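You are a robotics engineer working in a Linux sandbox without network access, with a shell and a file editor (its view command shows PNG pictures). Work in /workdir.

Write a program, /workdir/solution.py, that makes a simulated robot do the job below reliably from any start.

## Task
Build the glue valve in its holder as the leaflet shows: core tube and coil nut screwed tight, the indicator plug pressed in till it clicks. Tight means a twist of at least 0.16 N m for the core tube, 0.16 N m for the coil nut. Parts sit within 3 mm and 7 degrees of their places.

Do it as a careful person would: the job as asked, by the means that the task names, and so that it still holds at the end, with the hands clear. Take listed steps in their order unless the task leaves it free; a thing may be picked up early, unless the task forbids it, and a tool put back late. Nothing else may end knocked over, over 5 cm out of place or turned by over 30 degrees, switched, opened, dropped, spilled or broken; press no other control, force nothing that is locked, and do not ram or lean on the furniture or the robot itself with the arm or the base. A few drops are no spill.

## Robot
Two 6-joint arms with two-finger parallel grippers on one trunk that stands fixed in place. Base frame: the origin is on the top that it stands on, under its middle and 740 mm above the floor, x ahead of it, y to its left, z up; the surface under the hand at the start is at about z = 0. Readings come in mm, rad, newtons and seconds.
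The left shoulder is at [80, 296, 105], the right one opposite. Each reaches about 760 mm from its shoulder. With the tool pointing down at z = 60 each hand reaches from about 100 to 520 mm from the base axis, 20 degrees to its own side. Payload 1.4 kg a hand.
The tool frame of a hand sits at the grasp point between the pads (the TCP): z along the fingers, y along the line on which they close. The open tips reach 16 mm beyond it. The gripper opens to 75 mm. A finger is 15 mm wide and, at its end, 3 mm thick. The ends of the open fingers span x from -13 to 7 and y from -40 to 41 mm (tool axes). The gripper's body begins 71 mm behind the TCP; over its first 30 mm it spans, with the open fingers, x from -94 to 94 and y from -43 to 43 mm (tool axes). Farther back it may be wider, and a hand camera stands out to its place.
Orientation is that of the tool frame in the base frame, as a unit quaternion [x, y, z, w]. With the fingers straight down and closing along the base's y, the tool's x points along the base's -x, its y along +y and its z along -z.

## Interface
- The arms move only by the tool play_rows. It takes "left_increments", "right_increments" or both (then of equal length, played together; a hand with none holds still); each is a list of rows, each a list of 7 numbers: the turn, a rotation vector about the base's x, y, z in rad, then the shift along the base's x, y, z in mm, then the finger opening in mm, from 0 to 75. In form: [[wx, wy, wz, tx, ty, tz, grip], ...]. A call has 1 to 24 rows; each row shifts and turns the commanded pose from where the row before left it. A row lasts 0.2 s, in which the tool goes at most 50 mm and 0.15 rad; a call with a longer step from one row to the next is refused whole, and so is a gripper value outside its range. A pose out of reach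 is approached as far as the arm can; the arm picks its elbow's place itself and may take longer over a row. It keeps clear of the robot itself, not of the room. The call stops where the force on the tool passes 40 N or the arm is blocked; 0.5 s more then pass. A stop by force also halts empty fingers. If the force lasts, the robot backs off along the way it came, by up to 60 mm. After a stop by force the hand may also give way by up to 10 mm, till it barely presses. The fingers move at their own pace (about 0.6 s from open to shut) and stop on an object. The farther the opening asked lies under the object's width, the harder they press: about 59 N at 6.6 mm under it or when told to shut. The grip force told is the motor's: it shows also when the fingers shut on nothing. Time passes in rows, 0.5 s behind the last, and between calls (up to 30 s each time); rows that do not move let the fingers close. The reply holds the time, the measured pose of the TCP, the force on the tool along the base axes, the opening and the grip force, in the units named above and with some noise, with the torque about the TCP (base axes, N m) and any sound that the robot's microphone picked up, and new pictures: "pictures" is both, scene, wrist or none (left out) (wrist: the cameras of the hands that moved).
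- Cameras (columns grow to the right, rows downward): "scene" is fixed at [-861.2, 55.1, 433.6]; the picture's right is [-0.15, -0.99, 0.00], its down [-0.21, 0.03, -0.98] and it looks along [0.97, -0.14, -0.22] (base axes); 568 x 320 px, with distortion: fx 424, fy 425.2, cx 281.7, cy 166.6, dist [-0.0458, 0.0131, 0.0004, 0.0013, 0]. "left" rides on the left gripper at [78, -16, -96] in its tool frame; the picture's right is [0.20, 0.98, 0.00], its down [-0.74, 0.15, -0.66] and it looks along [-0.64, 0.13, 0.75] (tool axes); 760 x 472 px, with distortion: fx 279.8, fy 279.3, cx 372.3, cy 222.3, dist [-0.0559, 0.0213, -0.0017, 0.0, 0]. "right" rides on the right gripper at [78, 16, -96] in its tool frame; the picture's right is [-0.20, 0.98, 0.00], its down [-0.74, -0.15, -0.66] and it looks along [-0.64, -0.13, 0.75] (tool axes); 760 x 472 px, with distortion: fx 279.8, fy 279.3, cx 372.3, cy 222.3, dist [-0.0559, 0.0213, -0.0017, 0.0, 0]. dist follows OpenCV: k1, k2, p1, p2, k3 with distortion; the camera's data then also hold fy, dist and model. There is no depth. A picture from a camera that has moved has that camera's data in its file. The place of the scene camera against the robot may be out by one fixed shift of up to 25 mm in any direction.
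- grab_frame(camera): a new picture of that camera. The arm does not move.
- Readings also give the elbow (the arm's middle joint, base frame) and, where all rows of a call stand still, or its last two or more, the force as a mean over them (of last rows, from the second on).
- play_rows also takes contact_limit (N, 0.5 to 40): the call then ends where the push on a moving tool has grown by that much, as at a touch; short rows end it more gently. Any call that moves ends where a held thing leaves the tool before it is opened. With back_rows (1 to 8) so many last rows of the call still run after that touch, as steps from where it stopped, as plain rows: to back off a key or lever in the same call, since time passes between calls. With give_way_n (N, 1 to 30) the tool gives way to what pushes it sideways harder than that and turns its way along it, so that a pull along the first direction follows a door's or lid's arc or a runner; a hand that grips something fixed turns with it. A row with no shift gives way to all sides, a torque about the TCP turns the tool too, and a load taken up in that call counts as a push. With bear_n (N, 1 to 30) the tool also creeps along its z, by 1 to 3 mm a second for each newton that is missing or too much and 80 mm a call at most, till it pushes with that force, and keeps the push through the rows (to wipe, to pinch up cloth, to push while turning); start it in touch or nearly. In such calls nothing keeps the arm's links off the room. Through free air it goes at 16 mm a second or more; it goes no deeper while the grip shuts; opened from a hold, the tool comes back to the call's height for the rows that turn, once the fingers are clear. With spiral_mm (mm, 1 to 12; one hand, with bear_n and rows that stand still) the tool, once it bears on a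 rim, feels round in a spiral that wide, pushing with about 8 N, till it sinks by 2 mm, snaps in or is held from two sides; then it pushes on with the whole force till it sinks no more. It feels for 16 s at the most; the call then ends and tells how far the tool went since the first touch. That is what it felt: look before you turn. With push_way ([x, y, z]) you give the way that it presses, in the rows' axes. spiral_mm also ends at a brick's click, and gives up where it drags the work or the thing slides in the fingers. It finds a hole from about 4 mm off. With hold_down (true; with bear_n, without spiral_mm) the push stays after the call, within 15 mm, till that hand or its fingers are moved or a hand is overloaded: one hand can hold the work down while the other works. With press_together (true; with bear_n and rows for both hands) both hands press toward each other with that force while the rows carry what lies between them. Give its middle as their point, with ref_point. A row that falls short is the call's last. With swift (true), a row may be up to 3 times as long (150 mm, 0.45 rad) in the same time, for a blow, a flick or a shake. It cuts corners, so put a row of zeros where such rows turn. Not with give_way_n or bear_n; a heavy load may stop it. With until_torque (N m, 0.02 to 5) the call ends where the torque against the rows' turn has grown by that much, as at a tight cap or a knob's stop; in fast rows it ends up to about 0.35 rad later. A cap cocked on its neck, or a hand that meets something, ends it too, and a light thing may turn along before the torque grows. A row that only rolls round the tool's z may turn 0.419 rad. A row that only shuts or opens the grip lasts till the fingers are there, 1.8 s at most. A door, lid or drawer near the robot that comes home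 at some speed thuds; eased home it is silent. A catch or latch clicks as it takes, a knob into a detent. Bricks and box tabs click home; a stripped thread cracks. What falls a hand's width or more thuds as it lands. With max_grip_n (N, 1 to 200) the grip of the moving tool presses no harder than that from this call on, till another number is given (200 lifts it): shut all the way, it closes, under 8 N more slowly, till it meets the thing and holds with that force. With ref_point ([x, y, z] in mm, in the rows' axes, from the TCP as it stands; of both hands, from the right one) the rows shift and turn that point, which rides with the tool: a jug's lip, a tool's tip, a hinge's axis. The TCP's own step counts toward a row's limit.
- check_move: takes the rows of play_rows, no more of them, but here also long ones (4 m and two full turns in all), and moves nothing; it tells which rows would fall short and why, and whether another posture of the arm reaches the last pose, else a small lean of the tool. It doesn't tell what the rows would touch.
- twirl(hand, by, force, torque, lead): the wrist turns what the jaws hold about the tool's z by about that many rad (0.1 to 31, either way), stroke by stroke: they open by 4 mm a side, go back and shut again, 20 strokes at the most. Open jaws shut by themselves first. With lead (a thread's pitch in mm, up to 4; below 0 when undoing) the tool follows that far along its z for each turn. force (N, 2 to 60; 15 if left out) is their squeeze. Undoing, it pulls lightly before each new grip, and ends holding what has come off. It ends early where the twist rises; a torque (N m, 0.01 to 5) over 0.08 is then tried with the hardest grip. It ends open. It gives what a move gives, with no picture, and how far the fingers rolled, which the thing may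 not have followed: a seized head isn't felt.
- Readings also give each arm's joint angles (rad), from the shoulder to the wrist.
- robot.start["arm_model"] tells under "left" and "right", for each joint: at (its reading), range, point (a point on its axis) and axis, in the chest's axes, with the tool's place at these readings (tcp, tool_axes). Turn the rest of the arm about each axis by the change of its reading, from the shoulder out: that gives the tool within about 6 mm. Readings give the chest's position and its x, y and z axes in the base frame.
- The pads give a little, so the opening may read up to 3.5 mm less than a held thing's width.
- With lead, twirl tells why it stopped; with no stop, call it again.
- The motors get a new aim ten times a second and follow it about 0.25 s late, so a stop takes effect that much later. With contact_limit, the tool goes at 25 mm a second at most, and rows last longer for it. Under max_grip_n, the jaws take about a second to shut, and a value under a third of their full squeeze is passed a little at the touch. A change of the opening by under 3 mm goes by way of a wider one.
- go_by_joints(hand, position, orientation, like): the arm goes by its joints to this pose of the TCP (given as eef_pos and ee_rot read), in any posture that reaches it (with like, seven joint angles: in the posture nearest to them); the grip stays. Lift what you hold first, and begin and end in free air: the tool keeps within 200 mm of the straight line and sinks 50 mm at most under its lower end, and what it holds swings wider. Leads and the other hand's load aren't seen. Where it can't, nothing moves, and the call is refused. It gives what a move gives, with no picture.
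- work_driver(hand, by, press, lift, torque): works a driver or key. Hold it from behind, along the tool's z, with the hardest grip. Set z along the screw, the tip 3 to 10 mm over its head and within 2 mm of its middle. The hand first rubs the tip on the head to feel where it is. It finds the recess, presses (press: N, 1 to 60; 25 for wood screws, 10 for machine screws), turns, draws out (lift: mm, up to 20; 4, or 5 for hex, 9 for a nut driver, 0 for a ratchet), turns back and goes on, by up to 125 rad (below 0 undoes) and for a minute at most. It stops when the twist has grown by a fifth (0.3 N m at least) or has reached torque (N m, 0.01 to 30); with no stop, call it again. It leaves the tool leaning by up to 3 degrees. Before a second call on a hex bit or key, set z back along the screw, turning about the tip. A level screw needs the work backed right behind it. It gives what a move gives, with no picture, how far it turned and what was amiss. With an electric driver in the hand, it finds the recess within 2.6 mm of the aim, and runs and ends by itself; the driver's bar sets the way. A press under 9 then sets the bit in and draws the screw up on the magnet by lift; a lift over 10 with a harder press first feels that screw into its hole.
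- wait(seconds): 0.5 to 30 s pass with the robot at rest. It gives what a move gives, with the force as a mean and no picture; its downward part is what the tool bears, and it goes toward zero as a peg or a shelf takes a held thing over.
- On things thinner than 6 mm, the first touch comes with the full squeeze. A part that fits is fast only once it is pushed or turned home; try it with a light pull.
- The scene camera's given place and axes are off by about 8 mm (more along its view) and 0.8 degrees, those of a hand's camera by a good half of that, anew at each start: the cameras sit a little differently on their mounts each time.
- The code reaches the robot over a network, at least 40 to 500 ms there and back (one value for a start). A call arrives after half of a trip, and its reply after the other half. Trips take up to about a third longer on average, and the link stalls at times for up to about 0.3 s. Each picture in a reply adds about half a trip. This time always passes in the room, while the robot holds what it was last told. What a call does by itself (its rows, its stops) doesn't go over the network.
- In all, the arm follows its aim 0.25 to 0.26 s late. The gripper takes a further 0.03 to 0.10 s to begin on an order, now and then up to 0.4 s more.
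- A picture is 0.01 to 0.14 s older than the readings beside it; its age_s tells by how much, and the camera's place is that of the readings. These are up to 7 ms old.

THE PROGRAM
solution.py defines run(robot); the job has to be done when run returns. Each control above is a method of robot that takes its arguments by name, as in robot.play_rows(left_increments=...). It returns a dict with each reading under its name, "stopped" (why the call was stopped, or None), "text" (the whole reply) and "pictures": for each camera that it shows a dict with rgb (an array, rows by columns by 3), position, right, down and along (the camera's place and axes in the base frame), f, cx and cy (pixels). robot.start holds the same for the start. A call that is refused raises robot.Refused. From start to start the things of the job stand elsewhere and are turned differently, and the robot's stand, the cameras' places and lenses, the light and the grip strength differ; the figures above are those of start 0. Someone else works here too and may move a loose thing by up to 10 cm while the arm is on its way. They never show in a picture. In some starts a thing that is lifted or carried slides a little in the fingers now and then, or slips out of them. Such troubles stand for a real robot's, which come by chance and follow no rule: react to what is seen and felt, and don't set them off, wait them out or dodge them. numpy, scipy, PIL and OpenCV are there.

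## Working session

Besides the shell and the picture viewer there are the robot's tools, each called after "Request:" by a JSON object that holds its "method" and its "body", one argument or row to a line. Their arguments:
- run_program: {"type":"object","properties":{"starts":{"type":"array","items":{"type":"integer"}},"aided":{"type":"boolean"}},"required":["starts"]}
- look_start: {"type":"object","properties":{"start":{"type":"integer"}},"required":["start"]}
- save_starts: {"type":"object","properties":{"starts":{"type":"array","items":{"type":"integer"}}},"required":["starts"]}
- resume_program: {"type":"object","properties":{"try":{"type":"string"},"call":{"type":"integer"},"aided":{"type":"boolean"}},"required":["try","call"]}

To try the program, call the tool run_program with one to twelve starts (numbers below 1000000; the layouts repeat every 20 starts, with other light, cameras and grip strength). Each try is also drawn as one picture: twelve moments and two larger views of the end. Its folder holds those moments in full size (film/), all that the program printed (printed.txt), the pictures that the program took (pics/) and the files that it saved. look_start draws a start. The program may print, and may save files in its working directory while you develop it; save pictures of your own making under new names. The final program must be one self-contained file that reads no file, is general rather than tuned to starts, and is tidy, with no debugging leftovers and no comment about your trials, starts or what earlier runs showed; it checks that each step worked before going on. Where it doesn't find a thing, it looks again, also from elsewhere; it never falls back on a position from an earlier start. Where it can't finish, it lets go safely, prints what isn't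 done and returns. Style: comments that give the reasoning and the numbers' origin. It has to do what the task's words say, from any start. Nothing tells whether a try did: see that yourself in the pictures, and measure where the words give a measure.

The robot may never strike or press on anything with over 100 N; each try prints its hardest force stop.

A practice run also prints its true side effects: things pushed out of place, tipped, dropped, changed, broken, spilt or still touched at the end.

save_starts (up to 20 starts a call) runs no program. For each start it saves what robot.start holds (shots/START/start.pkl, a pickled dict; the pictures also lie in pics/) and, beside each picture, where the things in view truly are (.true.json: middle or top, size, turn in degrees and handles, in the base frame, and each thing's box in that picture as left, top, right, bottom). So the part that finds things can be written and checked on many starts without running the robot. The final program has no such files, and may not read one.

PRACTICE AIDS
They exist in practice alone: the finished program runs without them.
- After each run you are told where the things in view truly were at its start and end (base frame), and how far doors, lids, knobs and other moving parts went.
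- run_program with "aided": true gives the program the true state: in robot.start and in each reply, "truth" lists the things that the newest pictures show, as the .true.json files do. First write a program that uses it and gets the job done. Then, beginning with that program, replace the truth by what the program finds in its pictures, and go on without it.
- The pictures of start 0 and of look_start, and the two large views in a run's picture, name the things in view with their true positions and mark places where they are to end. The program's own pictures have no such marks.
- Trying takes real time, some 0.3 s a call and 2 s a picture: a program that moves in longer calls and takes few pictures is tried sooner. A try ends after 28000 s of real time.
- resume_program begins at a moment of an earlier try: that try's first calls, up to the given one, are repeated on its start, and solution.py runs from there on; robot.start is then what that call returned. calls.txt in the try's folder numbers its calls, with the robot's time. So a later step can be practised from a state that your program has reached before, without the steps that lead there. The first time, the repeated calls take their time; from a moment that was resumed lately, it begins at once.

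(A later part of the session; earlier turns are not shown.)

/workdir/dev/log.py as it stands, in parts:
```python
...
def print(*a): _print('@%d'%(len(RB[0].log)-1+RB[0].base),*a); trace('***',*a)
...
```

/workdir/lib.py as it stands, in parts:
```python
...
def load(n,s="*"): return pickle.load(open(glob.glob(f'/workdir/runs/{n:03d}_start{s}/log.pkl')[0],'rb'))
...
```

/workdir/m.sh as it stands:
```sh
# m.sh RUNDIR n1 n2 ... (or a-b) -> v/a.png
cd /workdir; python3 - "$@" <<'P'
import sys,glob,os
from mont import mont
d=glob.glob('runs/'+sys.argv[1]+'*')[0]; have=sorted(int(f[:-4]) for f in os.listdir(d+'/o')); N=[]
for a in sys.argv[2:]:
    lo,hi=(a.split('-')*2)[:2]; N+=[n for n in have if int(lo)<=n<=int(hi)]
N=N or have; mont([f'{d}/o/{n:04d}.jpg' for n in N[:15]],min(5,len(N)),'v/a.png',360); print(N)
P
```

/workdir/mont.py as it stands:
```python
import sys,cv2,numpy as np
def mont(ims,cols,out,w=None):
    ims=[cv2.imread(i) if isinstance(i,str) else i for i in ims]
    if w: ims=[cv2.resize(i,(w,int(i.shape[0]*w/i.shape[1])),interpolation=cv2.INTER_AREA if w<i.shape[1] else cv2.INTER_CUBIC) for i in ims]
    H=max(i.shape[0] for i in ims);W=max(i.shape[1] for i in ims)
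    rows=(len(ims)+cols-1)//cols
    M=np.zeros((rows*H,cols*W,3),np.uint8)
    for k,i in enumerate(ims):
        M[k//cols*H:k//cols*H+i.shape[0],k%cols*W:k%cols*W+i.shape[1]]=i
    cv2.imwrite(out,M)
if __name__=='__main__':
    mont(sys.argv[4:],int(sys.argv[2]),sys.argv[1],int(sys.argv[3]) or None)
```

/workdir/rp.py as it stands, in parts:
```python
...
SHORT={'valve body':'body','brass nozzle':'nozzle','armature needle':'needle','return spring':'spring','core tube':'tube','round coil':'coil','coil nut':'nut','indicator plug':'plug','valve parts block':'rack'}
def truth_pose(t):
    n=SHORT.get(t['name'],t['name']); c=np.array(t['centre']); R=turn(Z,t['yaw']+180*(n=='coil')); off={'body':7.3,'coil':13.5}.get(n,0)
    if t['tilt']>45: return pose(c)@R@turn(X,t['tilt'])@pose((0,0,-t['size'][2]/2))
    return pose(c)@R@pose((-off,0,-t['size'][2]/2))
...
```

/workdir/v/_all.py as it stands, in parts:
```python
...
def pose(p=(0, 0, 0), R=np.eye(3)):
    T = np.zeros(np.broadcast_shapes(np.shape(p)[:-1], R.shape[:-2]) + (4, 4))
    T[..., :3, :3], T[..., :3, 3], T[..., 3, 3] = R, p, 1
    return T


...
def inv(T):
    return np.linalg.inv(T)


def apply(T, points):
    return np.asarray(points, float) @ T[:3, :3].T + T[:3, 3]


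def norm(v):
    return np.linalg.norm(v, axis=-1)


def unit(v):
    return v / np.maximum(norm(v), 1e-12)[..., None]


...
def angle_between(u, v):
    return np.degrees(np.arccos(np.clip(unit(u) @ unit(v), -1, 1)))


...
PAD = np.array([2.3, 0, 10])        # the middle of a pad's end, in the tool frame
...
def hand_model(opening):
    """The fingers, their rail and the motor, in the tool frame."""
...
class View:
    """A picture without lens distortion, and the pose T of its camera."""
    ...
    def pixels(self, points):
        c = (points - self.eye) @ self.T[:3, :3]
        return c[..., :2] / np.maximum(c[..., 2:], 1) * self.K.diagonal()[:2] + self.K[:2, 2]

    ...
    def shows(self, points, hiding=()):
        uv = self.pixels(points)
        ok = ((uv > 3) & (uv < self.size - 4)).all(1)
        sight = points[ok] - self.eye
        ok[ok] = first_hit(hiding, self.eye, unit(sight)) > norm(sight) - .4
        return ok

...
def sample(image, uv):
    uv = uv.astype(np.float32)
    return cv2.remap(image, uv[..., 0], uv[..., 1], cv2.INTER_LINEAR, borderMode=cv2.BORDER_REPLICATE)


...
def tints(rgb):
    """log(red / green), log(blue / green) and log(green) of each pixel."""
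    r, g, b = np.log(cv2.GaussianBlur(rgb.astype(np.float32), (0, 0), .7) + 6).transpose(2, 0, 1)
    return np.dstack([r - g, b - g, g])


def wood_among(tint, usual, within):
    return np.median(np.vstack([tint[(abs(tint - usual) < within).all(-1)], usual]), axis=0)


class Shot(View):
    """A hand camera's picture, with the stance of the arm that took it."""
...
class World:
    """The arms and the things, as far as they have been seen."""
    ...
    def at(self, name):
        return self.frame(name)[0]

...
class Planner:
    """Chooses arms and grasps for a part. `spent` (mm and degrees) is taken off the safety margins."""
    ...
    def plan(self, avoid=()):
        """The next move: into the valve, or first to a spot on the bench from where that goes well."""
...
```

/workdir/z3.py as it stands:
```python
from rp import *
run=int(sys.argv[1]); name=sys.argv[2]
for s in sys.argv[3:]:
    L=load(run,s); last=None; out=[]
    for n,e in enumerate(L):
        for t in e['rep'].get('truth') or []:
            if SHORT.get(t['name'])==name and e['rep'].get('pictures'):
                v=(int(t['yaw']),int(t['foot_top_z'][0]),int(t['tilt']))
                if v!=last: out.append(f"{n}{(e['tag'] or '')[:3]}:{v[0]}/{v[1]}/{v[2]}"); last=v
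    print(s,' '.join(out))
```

View /workdir/v/b.png

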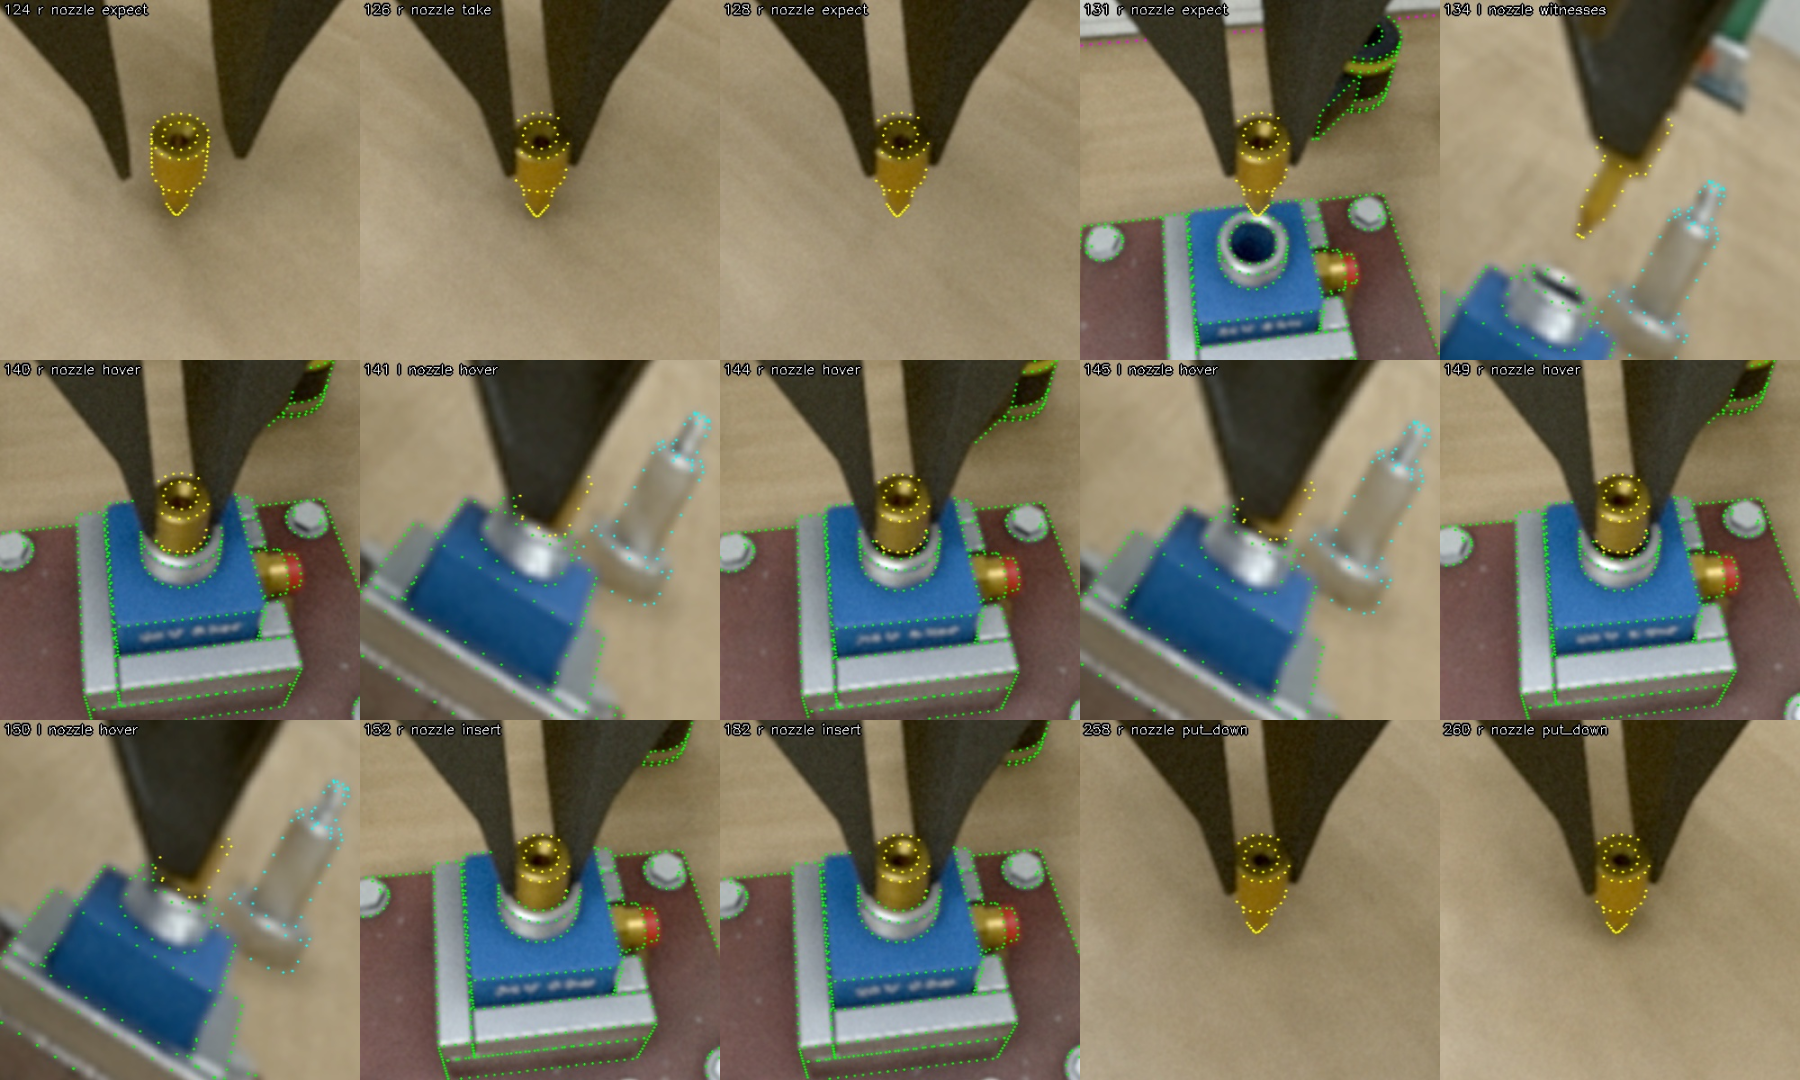

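View /workdir/v/a.png

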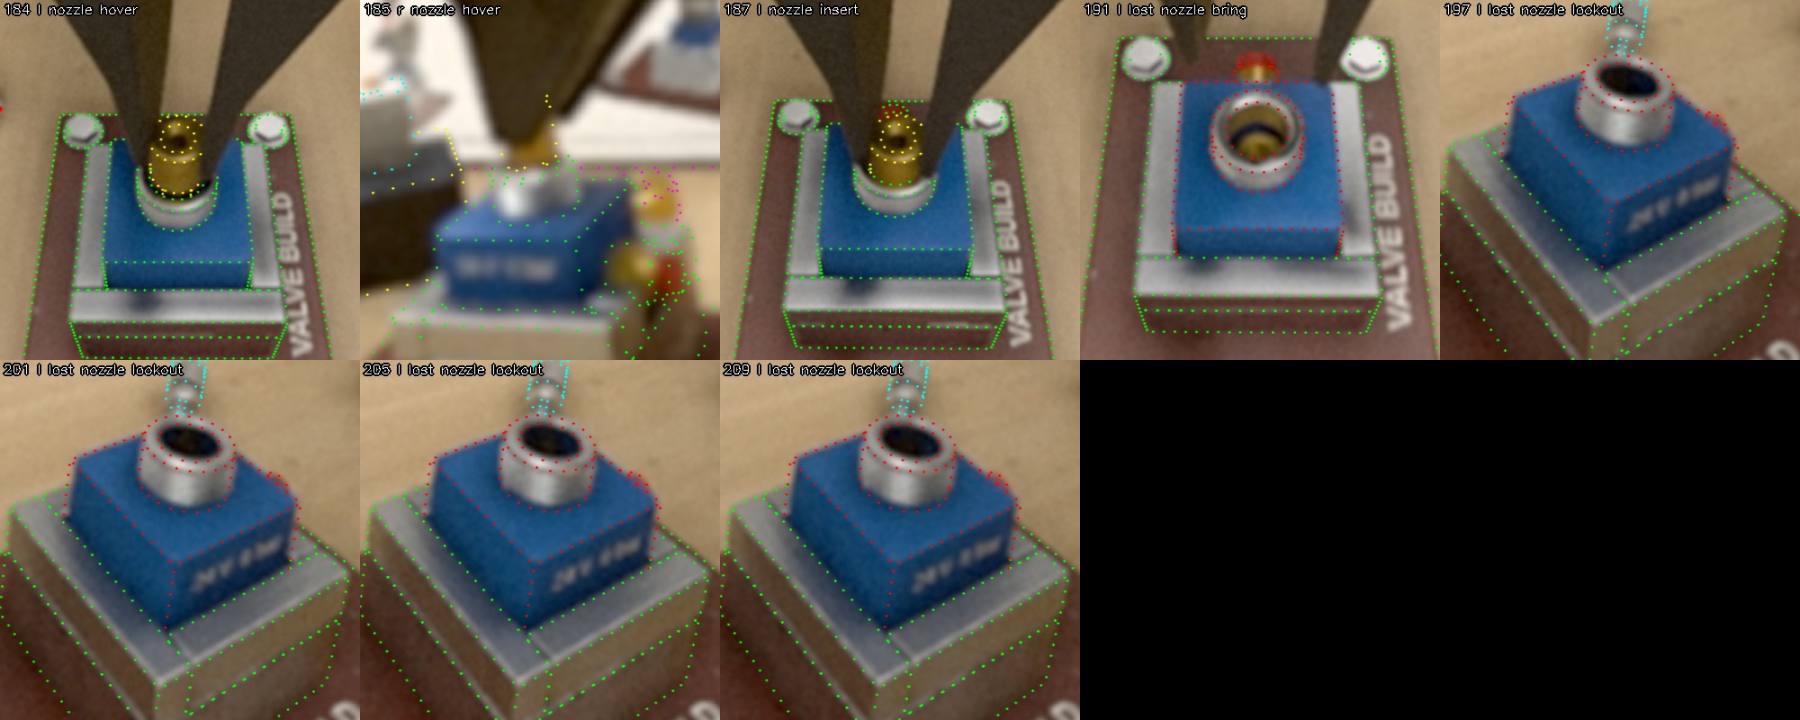

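```bash
cd /workdir; cat > z4.py <<'P'
from rp import *
for run,s in [(34,3),(34,0),(34,6),(34,8),(34,9),(34,11),(33,4),(33,7),(33,3),(29,1),(29,2),(29,5)]:
    L=load(run,s); out={0:[],1:[]}; noz=None
    for n,e in enumerate(L):
        for t in e['rep'].get('truth') or []:
            if SHORT.get(t['name'])=='nozzle': noz=t
        if 'world' not in e or e['tag'] not in('nozzle','needle'): continue
        val,car,T,hand,text,name=e['world']; h,p=list(e['rep']['pictures'].items())[0]
        if 'body' not in car or car['body']: continue
        B=val['body']; bore=apply(B,np.mgrid[-3:4,-3:4,0:1].T.reshape(-1,3)+[0,0,31]); sight=bore.mean(0)-T[:3,3]; el=np.degrees(np.arcsin(-unit(sight)[2]))
        if norm(sight)>260 or el<40: continue
        if any(car.get(k) and norm((hand@val[k])[:2,3]-B[:2,3])<25 and (hand@val[k])[2,3]<66 for k in('nozzle','needle')): continue
        v=View({**p,'rgb':cv2.imdecode(p['rgb'],1)},T)
        if not v.shows(bore+[0,0,5],[(hand_model(round(e['rep'][h+'_opening'])),hand)]).all(): continue
        ti=tints(v.rgb); wood=wood_among(ti,(.15,-.3,5),(.14,.2,.6)); c=sample(ti,v.pixels(bore[None]))[0]-wood
        isin=e['tag']=='needle' or noz['foot_top_z'][0]==14
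        out[int(isin)].append(f"{n}:e{el:.0f} {np.median(c[:,1]-c[:,0]):.2f}/{np.median(c[:,2]):.1f}")
    print(run,s,'EMPTY',*out[0][:5],'| IN',*out[1][:6])
P
python3 z4.py
```

```text
34 3 EMPTY 105:e58 2.20/-2.0 | IN
34 0 EMPTY 111:e63 1.94/-2.3 | IN
34 6 EMPTY 109:e60 1.94/-2.1 | IN
34 8 EMPTY 107:e64 1.96/-2.1 | IN
34 9 EMPTY 132:e64 1.97/-2.1 | IN 164:e50 0.49/-1.3
34 11 EMPTY 131:e63 1.92/-2.3 254:e64 1.86/-2.2 | IN
33 4 EMPTY 315:e73 1.91/-2.1 | IN
33 7 EMPTY 158:e62 1.40/-2.8 | IN 192:e53 0.30/-1.8 195:e50 0.52/-2.0 204:e46 0.58/-1.8 215:e60 -0.64/-1.4 223:e60 -0.49/-1.7 226:e58 -0.34/-1.6
33 3 EMPTY 107:e58 2.22/-2.1 | IN 152:e80 -0.52/-0.3 155:e79 -0.51/-0.3 169:e78 -0.56/-0.3 193:e61 -0.38/-1.0 196:e57 -0.03/-1.4 202:e54 0.32/-1.7
29 1 EMPTY 1114:e43 0.88/-1.9 1162:e67 2.14/-2.2 | IN
29 2 EMPTY 1040:e62 2.04/-2.0 | IN
29 5 EMPTY 134:e63 1.79/-2.7 | IN
```

```bash
cd /workdir; cat > z5.py <<'P'
from rp import *
for s,last in ((9,845),(6,734),(0,792),(8,748),(3,906)):
    L=load(34,s); print('start',s)
    W=[(n,e) for n,e in enumerate(L[:last+6]) if 'world' in e][-3:]
    for n,e in W:
        val,car,T,hand,text,name=e['world']; tr={SHORT.get(t['name']):t for t in e['rep']['truth']}
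        tip=apply(hand,np.array([[7.2,15,16.2],[-2.7,15,13.8],[7.2,-15,16.2]]))
        print('  ',n,text,'nut z %.1f coil z %.1f'%(val['nut'][2,3],val['coil'][2,3]),'tips',tip[:,2],'lean %.0f'%angle_between(hand[:3,2],-Z),'off',(apply(hand,PAD)-val['nut'][:3,3]),[(k,tr[k]['foot_top_z'],tr[k]['yaw']) for k in('nut','coil') if k in tr])
    for n in range(last-7,last+2):
        r=L[n]['rep']; h='right' if 'right_increments' in L[n]['args'] else 'left'; print('  ',n,h[0],np.array(r[h+'_force']),np.array(r[h+'_moment']),r[h+'_opening'],np.array(r[h+'_eef_pos']),round(np.degrees(r[h+'_joint angles'][6]),1))
P
python3 z5.py
```

```text
start 9
   822 screw nut z 104.0 coil z 66.1 tips [109.91 113.56 109.8 ] lean 7 off [ 0.91 -1.25 12.62] [('nut', [104.0, 120.0], -136.0), ('coil', [66.0, 103.0], -92.0)]
   839 screw nut z 103.5 coil z 66.0 tips [109.82 113.5  109.69] lean 8 off [ 0.48 -1.09 13.06] [('nut', [103.0, 119.0], 62.0), ('coil', [66.0, 103.0], -92.0)]
   849 screw nut z 103.1 coil z 66.0 tips [136.08 139.71 136.07] lean 7 off [-0.16  1.18 39.78] [('nut', [103.0, 119.0], -4.0), ('coil', [66.0, 103.0], -99.0)]
   838 l [0.2 0.3 0.7] [ 0.   -0.01  0.  ] 44.6 [233.2 330.7 154.9] 1.4
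   839 r [0.6 0.3 0.4] [ 0.   -0.01  0.01] 42.5 [ 379.6 -172.2  123.5] -86.7
   840 r [0.9 0.1 0.8] [0.01 0.04 0.01] 42.5 [ 378.7 -170.2  120.7] -86.8
   841 r [ 0.   0.6 -0.8] [ 0.01 -0.02  0.03] 24.8 [ 379.  -170.7  120.7] -86.8
   842 r [-3.6 -0.4 -0.9] [0.09 0.1  0.02] 24.8 [ 379.6 -172.3  120.9] -69.5
   843 r [-3.5 -1.   0. ] [0.1  0.12 0.11] 24.8 [ 380.2 -173.3  121.2] -52.2
   844 r [-3.2 -1.9 -0.4] [0.1  0.06 0.32] 24.8 [ 380.4 -174.2  121.5] -36.4
   845 r [-3.7 -0.8  0.4] [0.07 0.07 0.43] 24.8 [ 380.4 -174.7  121.5] -20.1
   846 r [-0.8  0.2 -0.8] [0.04 0.03 0.12] 24.8 [ 379.9 -174.3  121.3] -20.1
start 6
   710 screw nut z 103.4 coil z 65.7 tips [107.77 111.43 107.68] lean 7 off [-0.51 -0.69 11.09] [('nut', [104.0, 120.0], -77.0), ('coil', [66.0, 103.0], -45.0)]
   731 screw nut z 102.7 coil z 65.7 tips [106.89 110.55 106.92] lean 7 off [ 0.08 -0.71 10.99] [('nut', [103.0, 119.0], 74.0), ('coil', [66.0, 103.0], -45.0)]
   738 screw nut z 102.9 coil z 65.7 tips [137.14 140.8  137.13] lean 7 off [-1.04  0.14 40.96] [('nut', [103.0, 119.0], 62.0), ('coil', [66.0, 103.0], -50.0)]
   727 r [-0.2  0.1  0.1] [ 0.05  0.03 -0.02] 42.4 [ 386.3 -136.3  124.7] 97.0
   728 r [2.4 0.8 1.1] [-0.03 -0.02 -0.04] 42.4 [ 385.4 -135.8  126.9] -15.3
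   729 r [3. 2. 1.] [-0.01  0.01 -0.04] 42.4 [ 384.8 -137.   125.9] -109.8
   730 l [ 0.9 -0.9  0.4] [0.01 0.   0.03] 75.0 [249.2 331.3 160.4] -0.7
   731 r [ 1.1 -0.3  1.3] [-0.02 -0.01  0.01] 42.4 [ 385.1 -136.1  125.3] -110.1
   732 r [ 0.8  0.5 -0.6] [ 0.    0.02 -0.03] 42.4 [ 384.7 -135.   125.2] -110.4
   733 r [ 0.  -0.4 -0.3] [-0.01 -0.02  0.03] 24.8 [ 384.6 -134.8  125.2] -110.4
   734 r [-2.8 -2.6  0.7] [-0.09  0.05  0.45] 24.6 [ 384.7 -133.1  124.9] -94.8
   735 r [-1.5 -1.2  0. ] [-0.03 -0.02  0.08] 24.6 [ 384.6 -133.4  125.1] -94.4
start 0
   772 screw nut z 103.2 coil z 65.6 tips [109.09 113.99 109.05] lean 15 off [-0.64  0.96 13.12] [('nut', [103.0, 119.0], -131.0), ('coil', [66.0, 103.0], -44.0)]
   788 screw nut z 102.8 coil z 65.6 tips [108.33 113.21 108.35] lean 15 off [-0.75  0.88 12.79] [('nut', [103.0, 119.0], 87.0), ('coil', [66.0, 103.0], -45.0)]
   796 screw nut z 102.7 coil z 65.6 tips [137.   141.87 137.02] lean 15 off [-1.06  0.19 41.56] [('nut', [103.0, 119.0], 86.0), ('coil', [66.0, 103.0], -45.0)]
   785 r [-3.  -1.3 -2.5] [-0.04 -0.03 -0.05] 42.6 [ 387.4 -143.3  122.2] -53.4
   786 r [-3.7 -1.2 -1.4] [-0.05 -0.03 -0.02] 42.6 [ 386.5 -143.6  123.1] -79.3
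   787 l [-0.4  0.6  0. ] [-0.01  0.   -0.01] 75.0 [238.1 329.4 158.4] 0.2
   788 r [ 0.6 -0.4 -0.9] [0.04 0.01 0.  ] 42.6 [ 386.2 -143.5  123. ] -79.7
   789 r [ 0.4  0.3 -0.4] [ 0.01 -0.01  0.02] 42.6 [ 385.9 -143.3  119.3] -79.2
   790 r [0.3 0.  1. ] [ 0.02  0.02 -0.01] 42.6 [ 386.4 -143.3  121.8] -79.2
   791 r [0.2 0.7 0.6] [ 0.01 -0.01  0.  ] 24.6 [ 386.2 -143.   121.7] -79.2
   792 r [4.3 2.3 1.9] [-0.11  0.14  0.55] 24.8 [ 386.8 -144.4  121.4] -64.0
   793 r [0.  0.7 0.6] [-0.04  0.07  0.13] 24.8 [ 386.5 -143.9  121.6] -64.0
start 8
   721 screw nut z 104.3 coil z 65.7 tips [110.62 113.02 110.56] lean 0 off [-0.67  1.73 12.5 ] [('nut', [104.0, 120.0], 127.0), ('coil', [66.0, 103.0], -90.0)]
   742 screw nut z 103.5 coil z 65.7 tips [108.96 111.36 108.8 ] lean 0 off [-1.16  1.25 11.55] [('nut', [103.0, 119.0], -107.0), ('coil', [66.0, 103.0], -90.0)]
   752 screw nut z 102.9 coil z 65.7 tips [139.23 142.31 141.11] lean 5 off [-2.08  3.27 43.82] [('nut', [103.0, 119.0], -163.0), ('coil', [66.0, 103.0], -90.0)]
   741 l [ 0.7  0.9 -0.2] [-0.01 -0.01  0.04] 42.6 [374.2 128.5 126.3] 112.1
   742 l [ 0.3 -0.2  1. ] [0.   0.06 0.02] 42.6 [374.1 128.5 126.3] 112.1
   743 l [0.2 0.5 0.6] [0.02 0.02 0.03] 42.6 [374.8 128.2 126.3] 111.9
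   744 l [1.3 0.1 0.1] [-0.01 -0.02  0.  ] 24.6 [374.8 128.1 126.3] 111.9
   745 l [-2.6  1.7  0.1] [-0.11  0.04  0.05] 24.6 [375.9 129.7 125.5] 94.3
   746 l [-2.8  0.6  0. ] [0.09 0.   0.15] 24.6 [375.5 127.2 124.8] 76.7
   747 l [-2.7  1.7 -0.1] [-0.05  0.12  0.33] 24.6 [375.8 127.  124.3] 61.0
   748 l [-3.9  1.1  0.4] [-0.09 -0.03  0.56] 24.6 [378.2 126.8 124.1] 45.8
   749 l [ 0.2  0.6 -0.3] [-0.03 -0.04  0.15] 24.6 [378.7 127.  124.5] 46.0
start 3
   887 screw nut z 103.4 coil z 65.5 tips [109.74 114.64 109.92] lean 15 off [ 0.2   1.73 13.72] [('nut', [103.0, 119.0], 174.0), ('coil', [66.0, 103.0], -91.0)]
   903 screw nut z 102.9 coil z 65.5 tips [108.66 113.57 108.84] lean 15 off [-1.04  1.69 13.1 ] [('nut', [103.0, 119.0], 34.0), ('coil', [66.0, 103.0], -91.0)]
   910 screw nut z 103.2 coil z 65.5 tips [137.65 142.61 137.73] lean 16 off [-1.06  2.59 41.82] [('nut', [103.0, 119.0], 28.0), ('coil', [66.0, 103.0], -91.0)]
   899 r [-0.2 -1.3 -0.3] [ 0.01 -0.01 -0.01] 42.5 [329.9 -25.6 124.9] 71.6
   900 r [-2.6 -2.2 -2.2] [ 0.04 -0.06 -0.07] 42.5 [324.8 -28.8 125.6] -49.5
   901 r [-3.4 -2.1 -2. ] [ 0.01 -0.01  0.03] 42.5 [325.9 -30.6 126.1] -69.5
   902 l [ 0.1  0.  -0.2] [ 0.    0.04 -0.03] 20.2 [228.7 325.4 157.4] 1.5
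   903 r [0.7 0.7 1. ] [-0.03 -0.01  0.  ] 42.5 [325.7 -30.4 126.4] -70.0
   904 r [-0.2  0.2 -0.5] [ 0.03 -0.03 -0.03] 42.5 [326.4 -30.9 123.9] -69.9
   905 r [-0.4 -2.3  0.3] [-0.02  0.   -0.02] 24.8 [326.3 -30.7 124. ] -69.9
   906 r [ 1.7  2.2 -0.6] [-0.08  0.13  0.47] 24.5 [326.1 -29.  123.9] -53.7
   907 r [-0.2 -0.9  0.8] [-0.07  0.06  0.12] 24.5 [325.4 -28.3 123.8] -53.8
```

```bash
cd /workdir; python3 z3.py 34 tube 9 6 0 3 8 | sed 's/ [0-9]*\(bod\|noz\|nee\|spr\)[^ ]*//g'; python3 z3.py 33 tube 4;  python3 z3.py 34 body 9 6; for s in 9 6 0 3 8; do grep -B2 "is tight" runs/034_start$s/trace.txt | grep stroke; done
```

```text
9 0:51/0/0 280tub:51/30/0 283tub:22/109/1 298tub:22/88/1 300tub:22/76/3 310tub:22/64/1 312tub:22/55/1 314tub:22/55/0 369tub:148/55/0 390tub:-85/54/0 412tub:41/53/0 433tub:168/53/0 448tub:28/52/0 530coi:29/52/0 649nut:28/52/0 849nut:21/52/0
6 0:152/0/0 256tub:152/30/1 259tub:-148/106/0 266tub:-146/89/1 268tub:-146/78/1 276tub:-145/65/1 278tub:-145/55/1 282tub:-145/55/0 336tub:-18/55/0 358tub:109/54/0 380tub:-125/53/0 401tub:1/53/0 418tub:-142/52/0 738nut:-147/52/0 781plu:-146/52/0
0 0:-31/0/0 257tub:-31/29/1 260tub:-50/104/0 269tub:-50/88/1 271tub:-50/76/1 276tub:-50/64/1 283tub:-50/63/1 285tub:-50/55/0 340tub:76/55/0 363tub:-157/54/0 384tub:-31/53/0 405tub:95/53/0 420tub:-52/52/0 472coi:-51/52/0 559nut:-52/52/0 628nut:-51/52/0 645nut:-52/52/0 835plu:-51/52/0
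3 0:-98/0/0 298tub:-98/29/0 301tub:-69/104/0 303tub:-69/128/1 307tub:-112/9/0 309tub:-112/0/1 313tub:-112/0/0 333tub:-112/29/1 337tub:0/106/2 348tub:-2/88/1 350tub:-2/85/1 356tub:-1/87/1 360tub:-1/89/1 362tub:-1/84/1 367tub:0/88/1 369tub:0/85/1 375tub:0/88/1 377tub:0/76/1 385tub:0/63/1 390tub:1/64/1 392tub:1/55/1 394tub:0/55/1 398tub:0/55/0 446tub:144/55/0 466tub:-71/54/0 488tub:74/53/0 512tub:-142/53/0 536tub:5/52/0 543tub:0/52/0 631nut:2/52/0 672nut:0/52/0
8 0:140/0/0 238tub:140/27/0 241tub:113/107/0 246tub:114/88/0 248tub:114/76/1 260tub:112/62/1 262tub:112/55/0 321tub:-122/55/0 343tub:5/54/0 364tub:131/53/0 384tub:-102/53/0 399tub:111/52/0
4 0:-34/0/0 497tub:-34/0/1 499tub:-34/27/1 502tub:-78/110/1 517tub:-78/88/1 520tub:-78/78/2 527tub:-78/64/1 534tub:-78/55/1 538tub:-78/55/0 592tub:48/55/0 614tub:174/54/0 635tub:-60/53/0 655tub:65/53/0 671tub:-79/52/0 879nut:-78/52/1 883nut:-78/52/0 930nut:-79/52/0 1092nut:-80/52/0
9 0:138/0/0 65bod:138/26/1 69bod:146/1/2 72bod:146/0/1 76bod:146/0/0 94bod:146/28/0 98bod:-90/49/0 105bod:-91/39/7 108bod:-90/27/9 110bod:-90/27/0 114bod:-90/26/0 312tub:-90/26/1 314tub:-90/26/0 369tub:-91/26/0 530coi:-90/26/0 630nut:-91/26/0
6 0:-73/0/0 62bod:-73/27/0 65bod:-46/46/1 72bod:-46/41/6 76bod:-46/40/6 79bod:-45/26/7 81bod:-45/26/1 85bod:-45/26/0 278tub:-45/26/1 282tub:-45/26/0 336tub:-46/26/0
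stroke 444 r [0.05 0.05 0.04 0.07 0.04 0.05 0.15 0.22 0.27] 17.3 53.2
stroke 845 r [0.03 0.12 0.32 0.44] 24.8 42.2
stroke 414 r [0.06 0.02 0.05 0.09 0.07 0.06 0.16 0.25 0.39] 17.1 58.7
stroke 734 r [0.46] 24.6 40.8
stroke 416 r [0.09 0.09 0.04 0.02 0.09 0.08 0.14 0.31 0.35] 17.2 58.8
stroke 792 r [0.55] 24.8 42.4
stroke 539 r [0.28] 17.2 54.4
stroke 906 r [0.47] 24.5 41.8
stroke 395 l [0.08 0.08 0.04 0.04 0.01 0.09 0.12 0.32 0.29] 17.0 55.4
stroke 748 l [0.06 0.16 0.34 0.57] 24.6 43.5
```

```bash
cd /workdir; ./m.sh 034_start10 81-100; head -30 y7.py; grep -n "nozzle" runs/034_start10/trace.txt | head -12 | cut -c1-200; cat src/i_room.py
```

```text
[81, 86, 90, 95, 99]
from rp import *
for s in range(20):
    TR={}
    for e in survey(s):
        for t in e['rep'].get('truth') or []: TR.setdefault(SHORT.get(t['name'],t['name']),t)
    o=[]
    for n,t in TR.items():
        if n in MODELS: continue
        d=min((norm(np.array(t['centre'])[:2]-np.array(u['centre'])[:2])-norm(t['size'][:2])/2,m) for m,u in TR.items() if m in PARTS)
        if d[0]<200 or (t['centre'][0]<450 and abs(t['centre'][1])<480): o+=[f"{n} {t['centre'][:2]} {np.round(t['size'])} {d[0]:.0f} {d[1]}"]
    print(s,*o,sep=' | ')
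8:find nozzle 12 (np.float64(1.08), np.int64(3), array([379.,  81.,   6.]), np.float64(0.0)) ([384.0, 81.0, 15.0], 90)
11:find nozzle 12 (np.float64(0.95), np.int64(3), array([381.,  92.,   6.]), np.float64(0.0)) ([384.0, 81.0, 15.0], 90)
14:find nozzle 13 (np.float64(1.74), np.int64(2), array([382.,  88.,   6.]), np.float64(0.0)) ([384.0, 81.0, 15.0], 90)
28:CHECKPOINT nozzle 81
29:*** nozzle: neither hand can take the nozzle where it is
30:find nozzle 1 (np.float64(0.6), np.int64(1), array([375.,  85.,   6.]), np.float64(0.0)) ([384.0, 81.0, 15.0], 90)
31:86 lookout (no nozzle)
33:find nozzle 2 (np.float64(1.01), np.int64(2), array([375.,  85.,   6.]), np.float64(0.0)) ([384.0, 81.0, 15.0], 90)
34:*** nozzle: neither hand can take the nozzle where it is
35:find nozzle 1 (np.float64(0.34), np.int64(1), array([385.,  80.,   6.]), np.float64(0.0)) ([384.0, 81.0, 15.0], 90)
36:90 lookout (no nozzle)
38:find nozzle 2 (np.float64(0.97), np.int64(2), array([371.,  82.,   6.]), np.float64(0.0)) ([384.0, 81.0, 15.0], 90)


# ---------------------------------------------------------------- room to move

def finger_balls():
    """Balls (x, y from the pad, z, radius) that fill a finger's wedge."""
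    balls = []
    for z in (14.5, 11, 7, 2, -4, -11, -20, -30, -41, -53):
        far, thick = np.interp(-z, [-14, 8, 58], [-2.7, -21.6, -62]), np.interp(-z, [-16, 8, 58], [3.2, 6.2, 26])
        r = thick / 2
        balls += [(x, r, z, r) for x in np.linspace(7.3 - r, far + r, int(np.clip((7.3 - far) / thick, 3, 5)))]
    return np.array(balls)


FINGER = finger_balls()
PALM = np.array([(x, y, -75, 14) for x in (-58, -40, -22) for y in (-50, -25, 0, 25, 50)]
                + [(-44, 0, -112, 42), (-44, 0, -160, 42), (30, 0, -105, 24), (78, 16, -98, 22), (78, -16, -98, 22)])
HAND = np.vstack([FINGER, FINGER * [1, -1, 1, 1], PALM])
FINGERTIP = HAND[:, 2] > -25


def hand_balls(opening):
    """The hand's balls for an opening, or for a stack of them."""
    outward = np.outer(np.repeat([1, -1, 0], [len(FINGER), len(FINGER), len(PALM)]), [0, .5, 0, 0])
    return HAND + np.multiply.outer(opening, outward)


@functools.lru_cache
def part_points(name):
    """Points on a part's edges, as balls of no size."""
    points = np.vstack([solid.edges(eye, 7)[0] for solid in MODELS[name] for eye in (np.array([300, 200, 400.]), np.array([-300, -200, -400.]))])
    points = points[np.unique(np.round(points / 5), axis=0, return_index=True)[1]]
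    return np.c_[points, np.zeros(len(points))]


def moved_balls(T, balls):
    centres = balls[..., :3] @ np.swapaxes(T[..., :3, :3], -1, -2) + T[..., None, :3, 3]
    return np.concatenate([centres, np.broadcast_to(balls[..., 3:], centres.shape[:-1] + (1,))], -1)


def link_balls(arm, q):
    """Balls along the upper arm, forearm and wrist; the links are up to 80 mm thick."""
    joints = arm.links.chain(q)[1]
    share = np.linspace(0, 1, 6)[:, None]
    centres = np.concatenate([joints[..., k, None, :] * (1 - share) + joints[..., k + 1, None, :] * share for k in (1, 2)]
                             + [joints[..., 4:5, :]], -2)
    return np.concatenate([centres, np.full(centres.shape[:-1] + (1,), 45.)], -1)


def gap_to(placed, balls, far=40.):
    """Least distance, up to `far`, of each set of balls (n, m, 4) from (model, pose) pairs."""
    flat = balls.reshape(-1, 4)
    gap = np.full(len(flat), far)
    for model, T in placed:
        local, corners = apply(inv(T), flat[:, :3]), corners_of(model)
        outside = np.maximum(corners.min(0) - local, local - corners.max(0)).max(1)
        near = np.flatnonzero(outside - flat[:, 3] < gap)
        for solid in model if len(near) else ():
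            gap[near] = np.minimum(gap[near], solid.distance(local[near]) - flat[near, 3])
    return gap.reshape(balls.shape[:-1]).min(-1)


def height_of(balls):
    return (balls[..., 2] - balls[..., 3]).min(-1)
```

View /workdir/v/a.png

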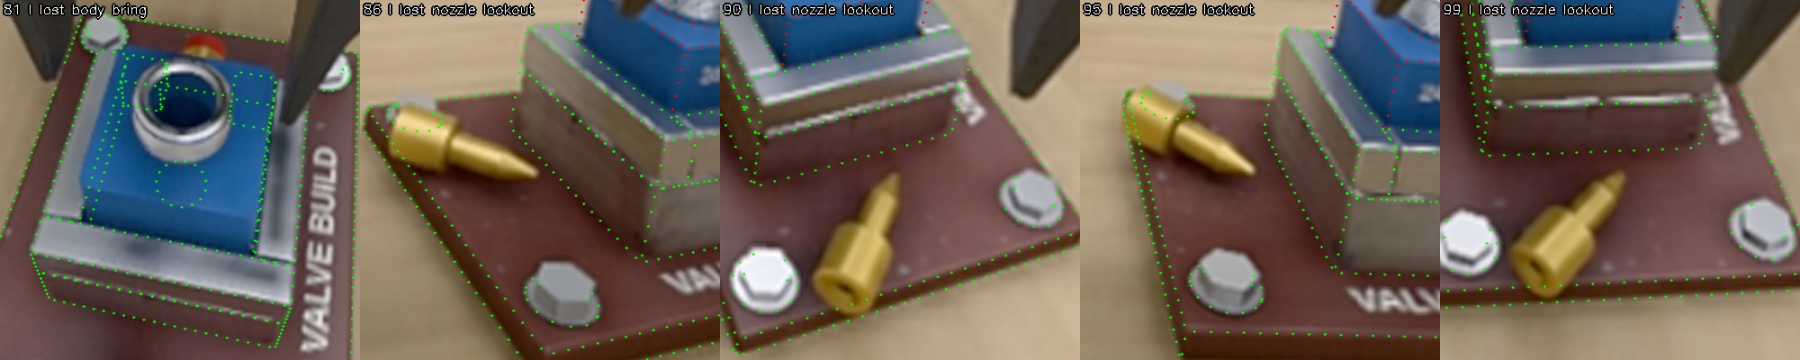

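```bash
cd /workdir; cat > off.py <<'P'
from rp import *
def world_from(path):
    d=os.path.dirname(path); n,value,P,car,arms,rest=pickle.load(open(path,'rb')); W=World(pickle.load(open(d+'/first.pkl','rb')))
    W.belief.value.update(value); W.belief.P=P; W.carrier={k:v and W.arms[v] for k,v in car.items()}; W.__dict__.update(rest)
    for h,x in arms.items(): W.arms[h].__dict__.update(x)
    for h,(q,play),p in pickle.load(open(d+'/shots.pkl','rb')): a=W.arms[h]; a.q,a.play,a.opening=q,play,75; W.shots.append(Shot(p,a))
    for h,x in arms.items(): W.arms[h].__dict__.update(x)
    return W
def desc(m):
    G=m.grasp.tool
    return '%.1f %s lean %.0f h %.1f w %.0f'%(m.cost,m.arm.name[0],np.copysign(angle_between(G[:3,2],-Z),-G[2,0]),apply(G,PAD)[2],m.grasp.width)+('' if m.spot is None else ' -> %s z%.0f'%(m.spot[:2,3].round(),m.spot[2,2]))
P
cat > z6.py <<'P'
from off import *
W=world_from('runs/034_start10/ck_nozzle.pkl'); H=W.at('holder'); print(inv(H)@W.at('nozzle'))
L=load(34,10); t=[t for t in L[0]['rep']['truth'] if 'nozzle' in t['name']][0]; print(t)
b=[t for t in L[81]['rep']['truth'] if 'body' in t['name']][0]; shift=W.at('body')[:3,3]-truth_pose(b)[:3,3]; shift[2]=0; print(shift)
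U=pose(shift)@truth_pose(t); print(inv(H)@U)
for dz in (0,-1.5):
    W.belief.value['nozzle']=pose(dz*Z)@U
    try: print(desc(Planner(W,'nozzle').plan()))
    except Trouble as e: print(e)
P
python3 z6.py
```

```text
[[ -0.01   0.73  -0.69 -39.46]
 [  0.01   0.69   0.73  -3.33]
 [  1.     0.    -0.01  13.92]
 [  0.     0.     0.     1.  ]]
{'name': 'brass nozzle', 'centre': [384.0, 81.0, 15.0], 'size': [13.0, 13.0, 34.0], 'yaw': 133.0, 'tilt': 90, 'foot_top_z': [8.0, 21.0]}
[-8.72  4.9   0.  ]
[[ -0.74   0.    -0.67 -39.11]
 [ -0.67  -0.     0.74  -2.62]
 [ -0.     1.     0.    15.  ]
 [  0.     0.     0.     1.  ]]
neither hand can take the nozzle where it is
neither hand can take the nozzle where it is
```

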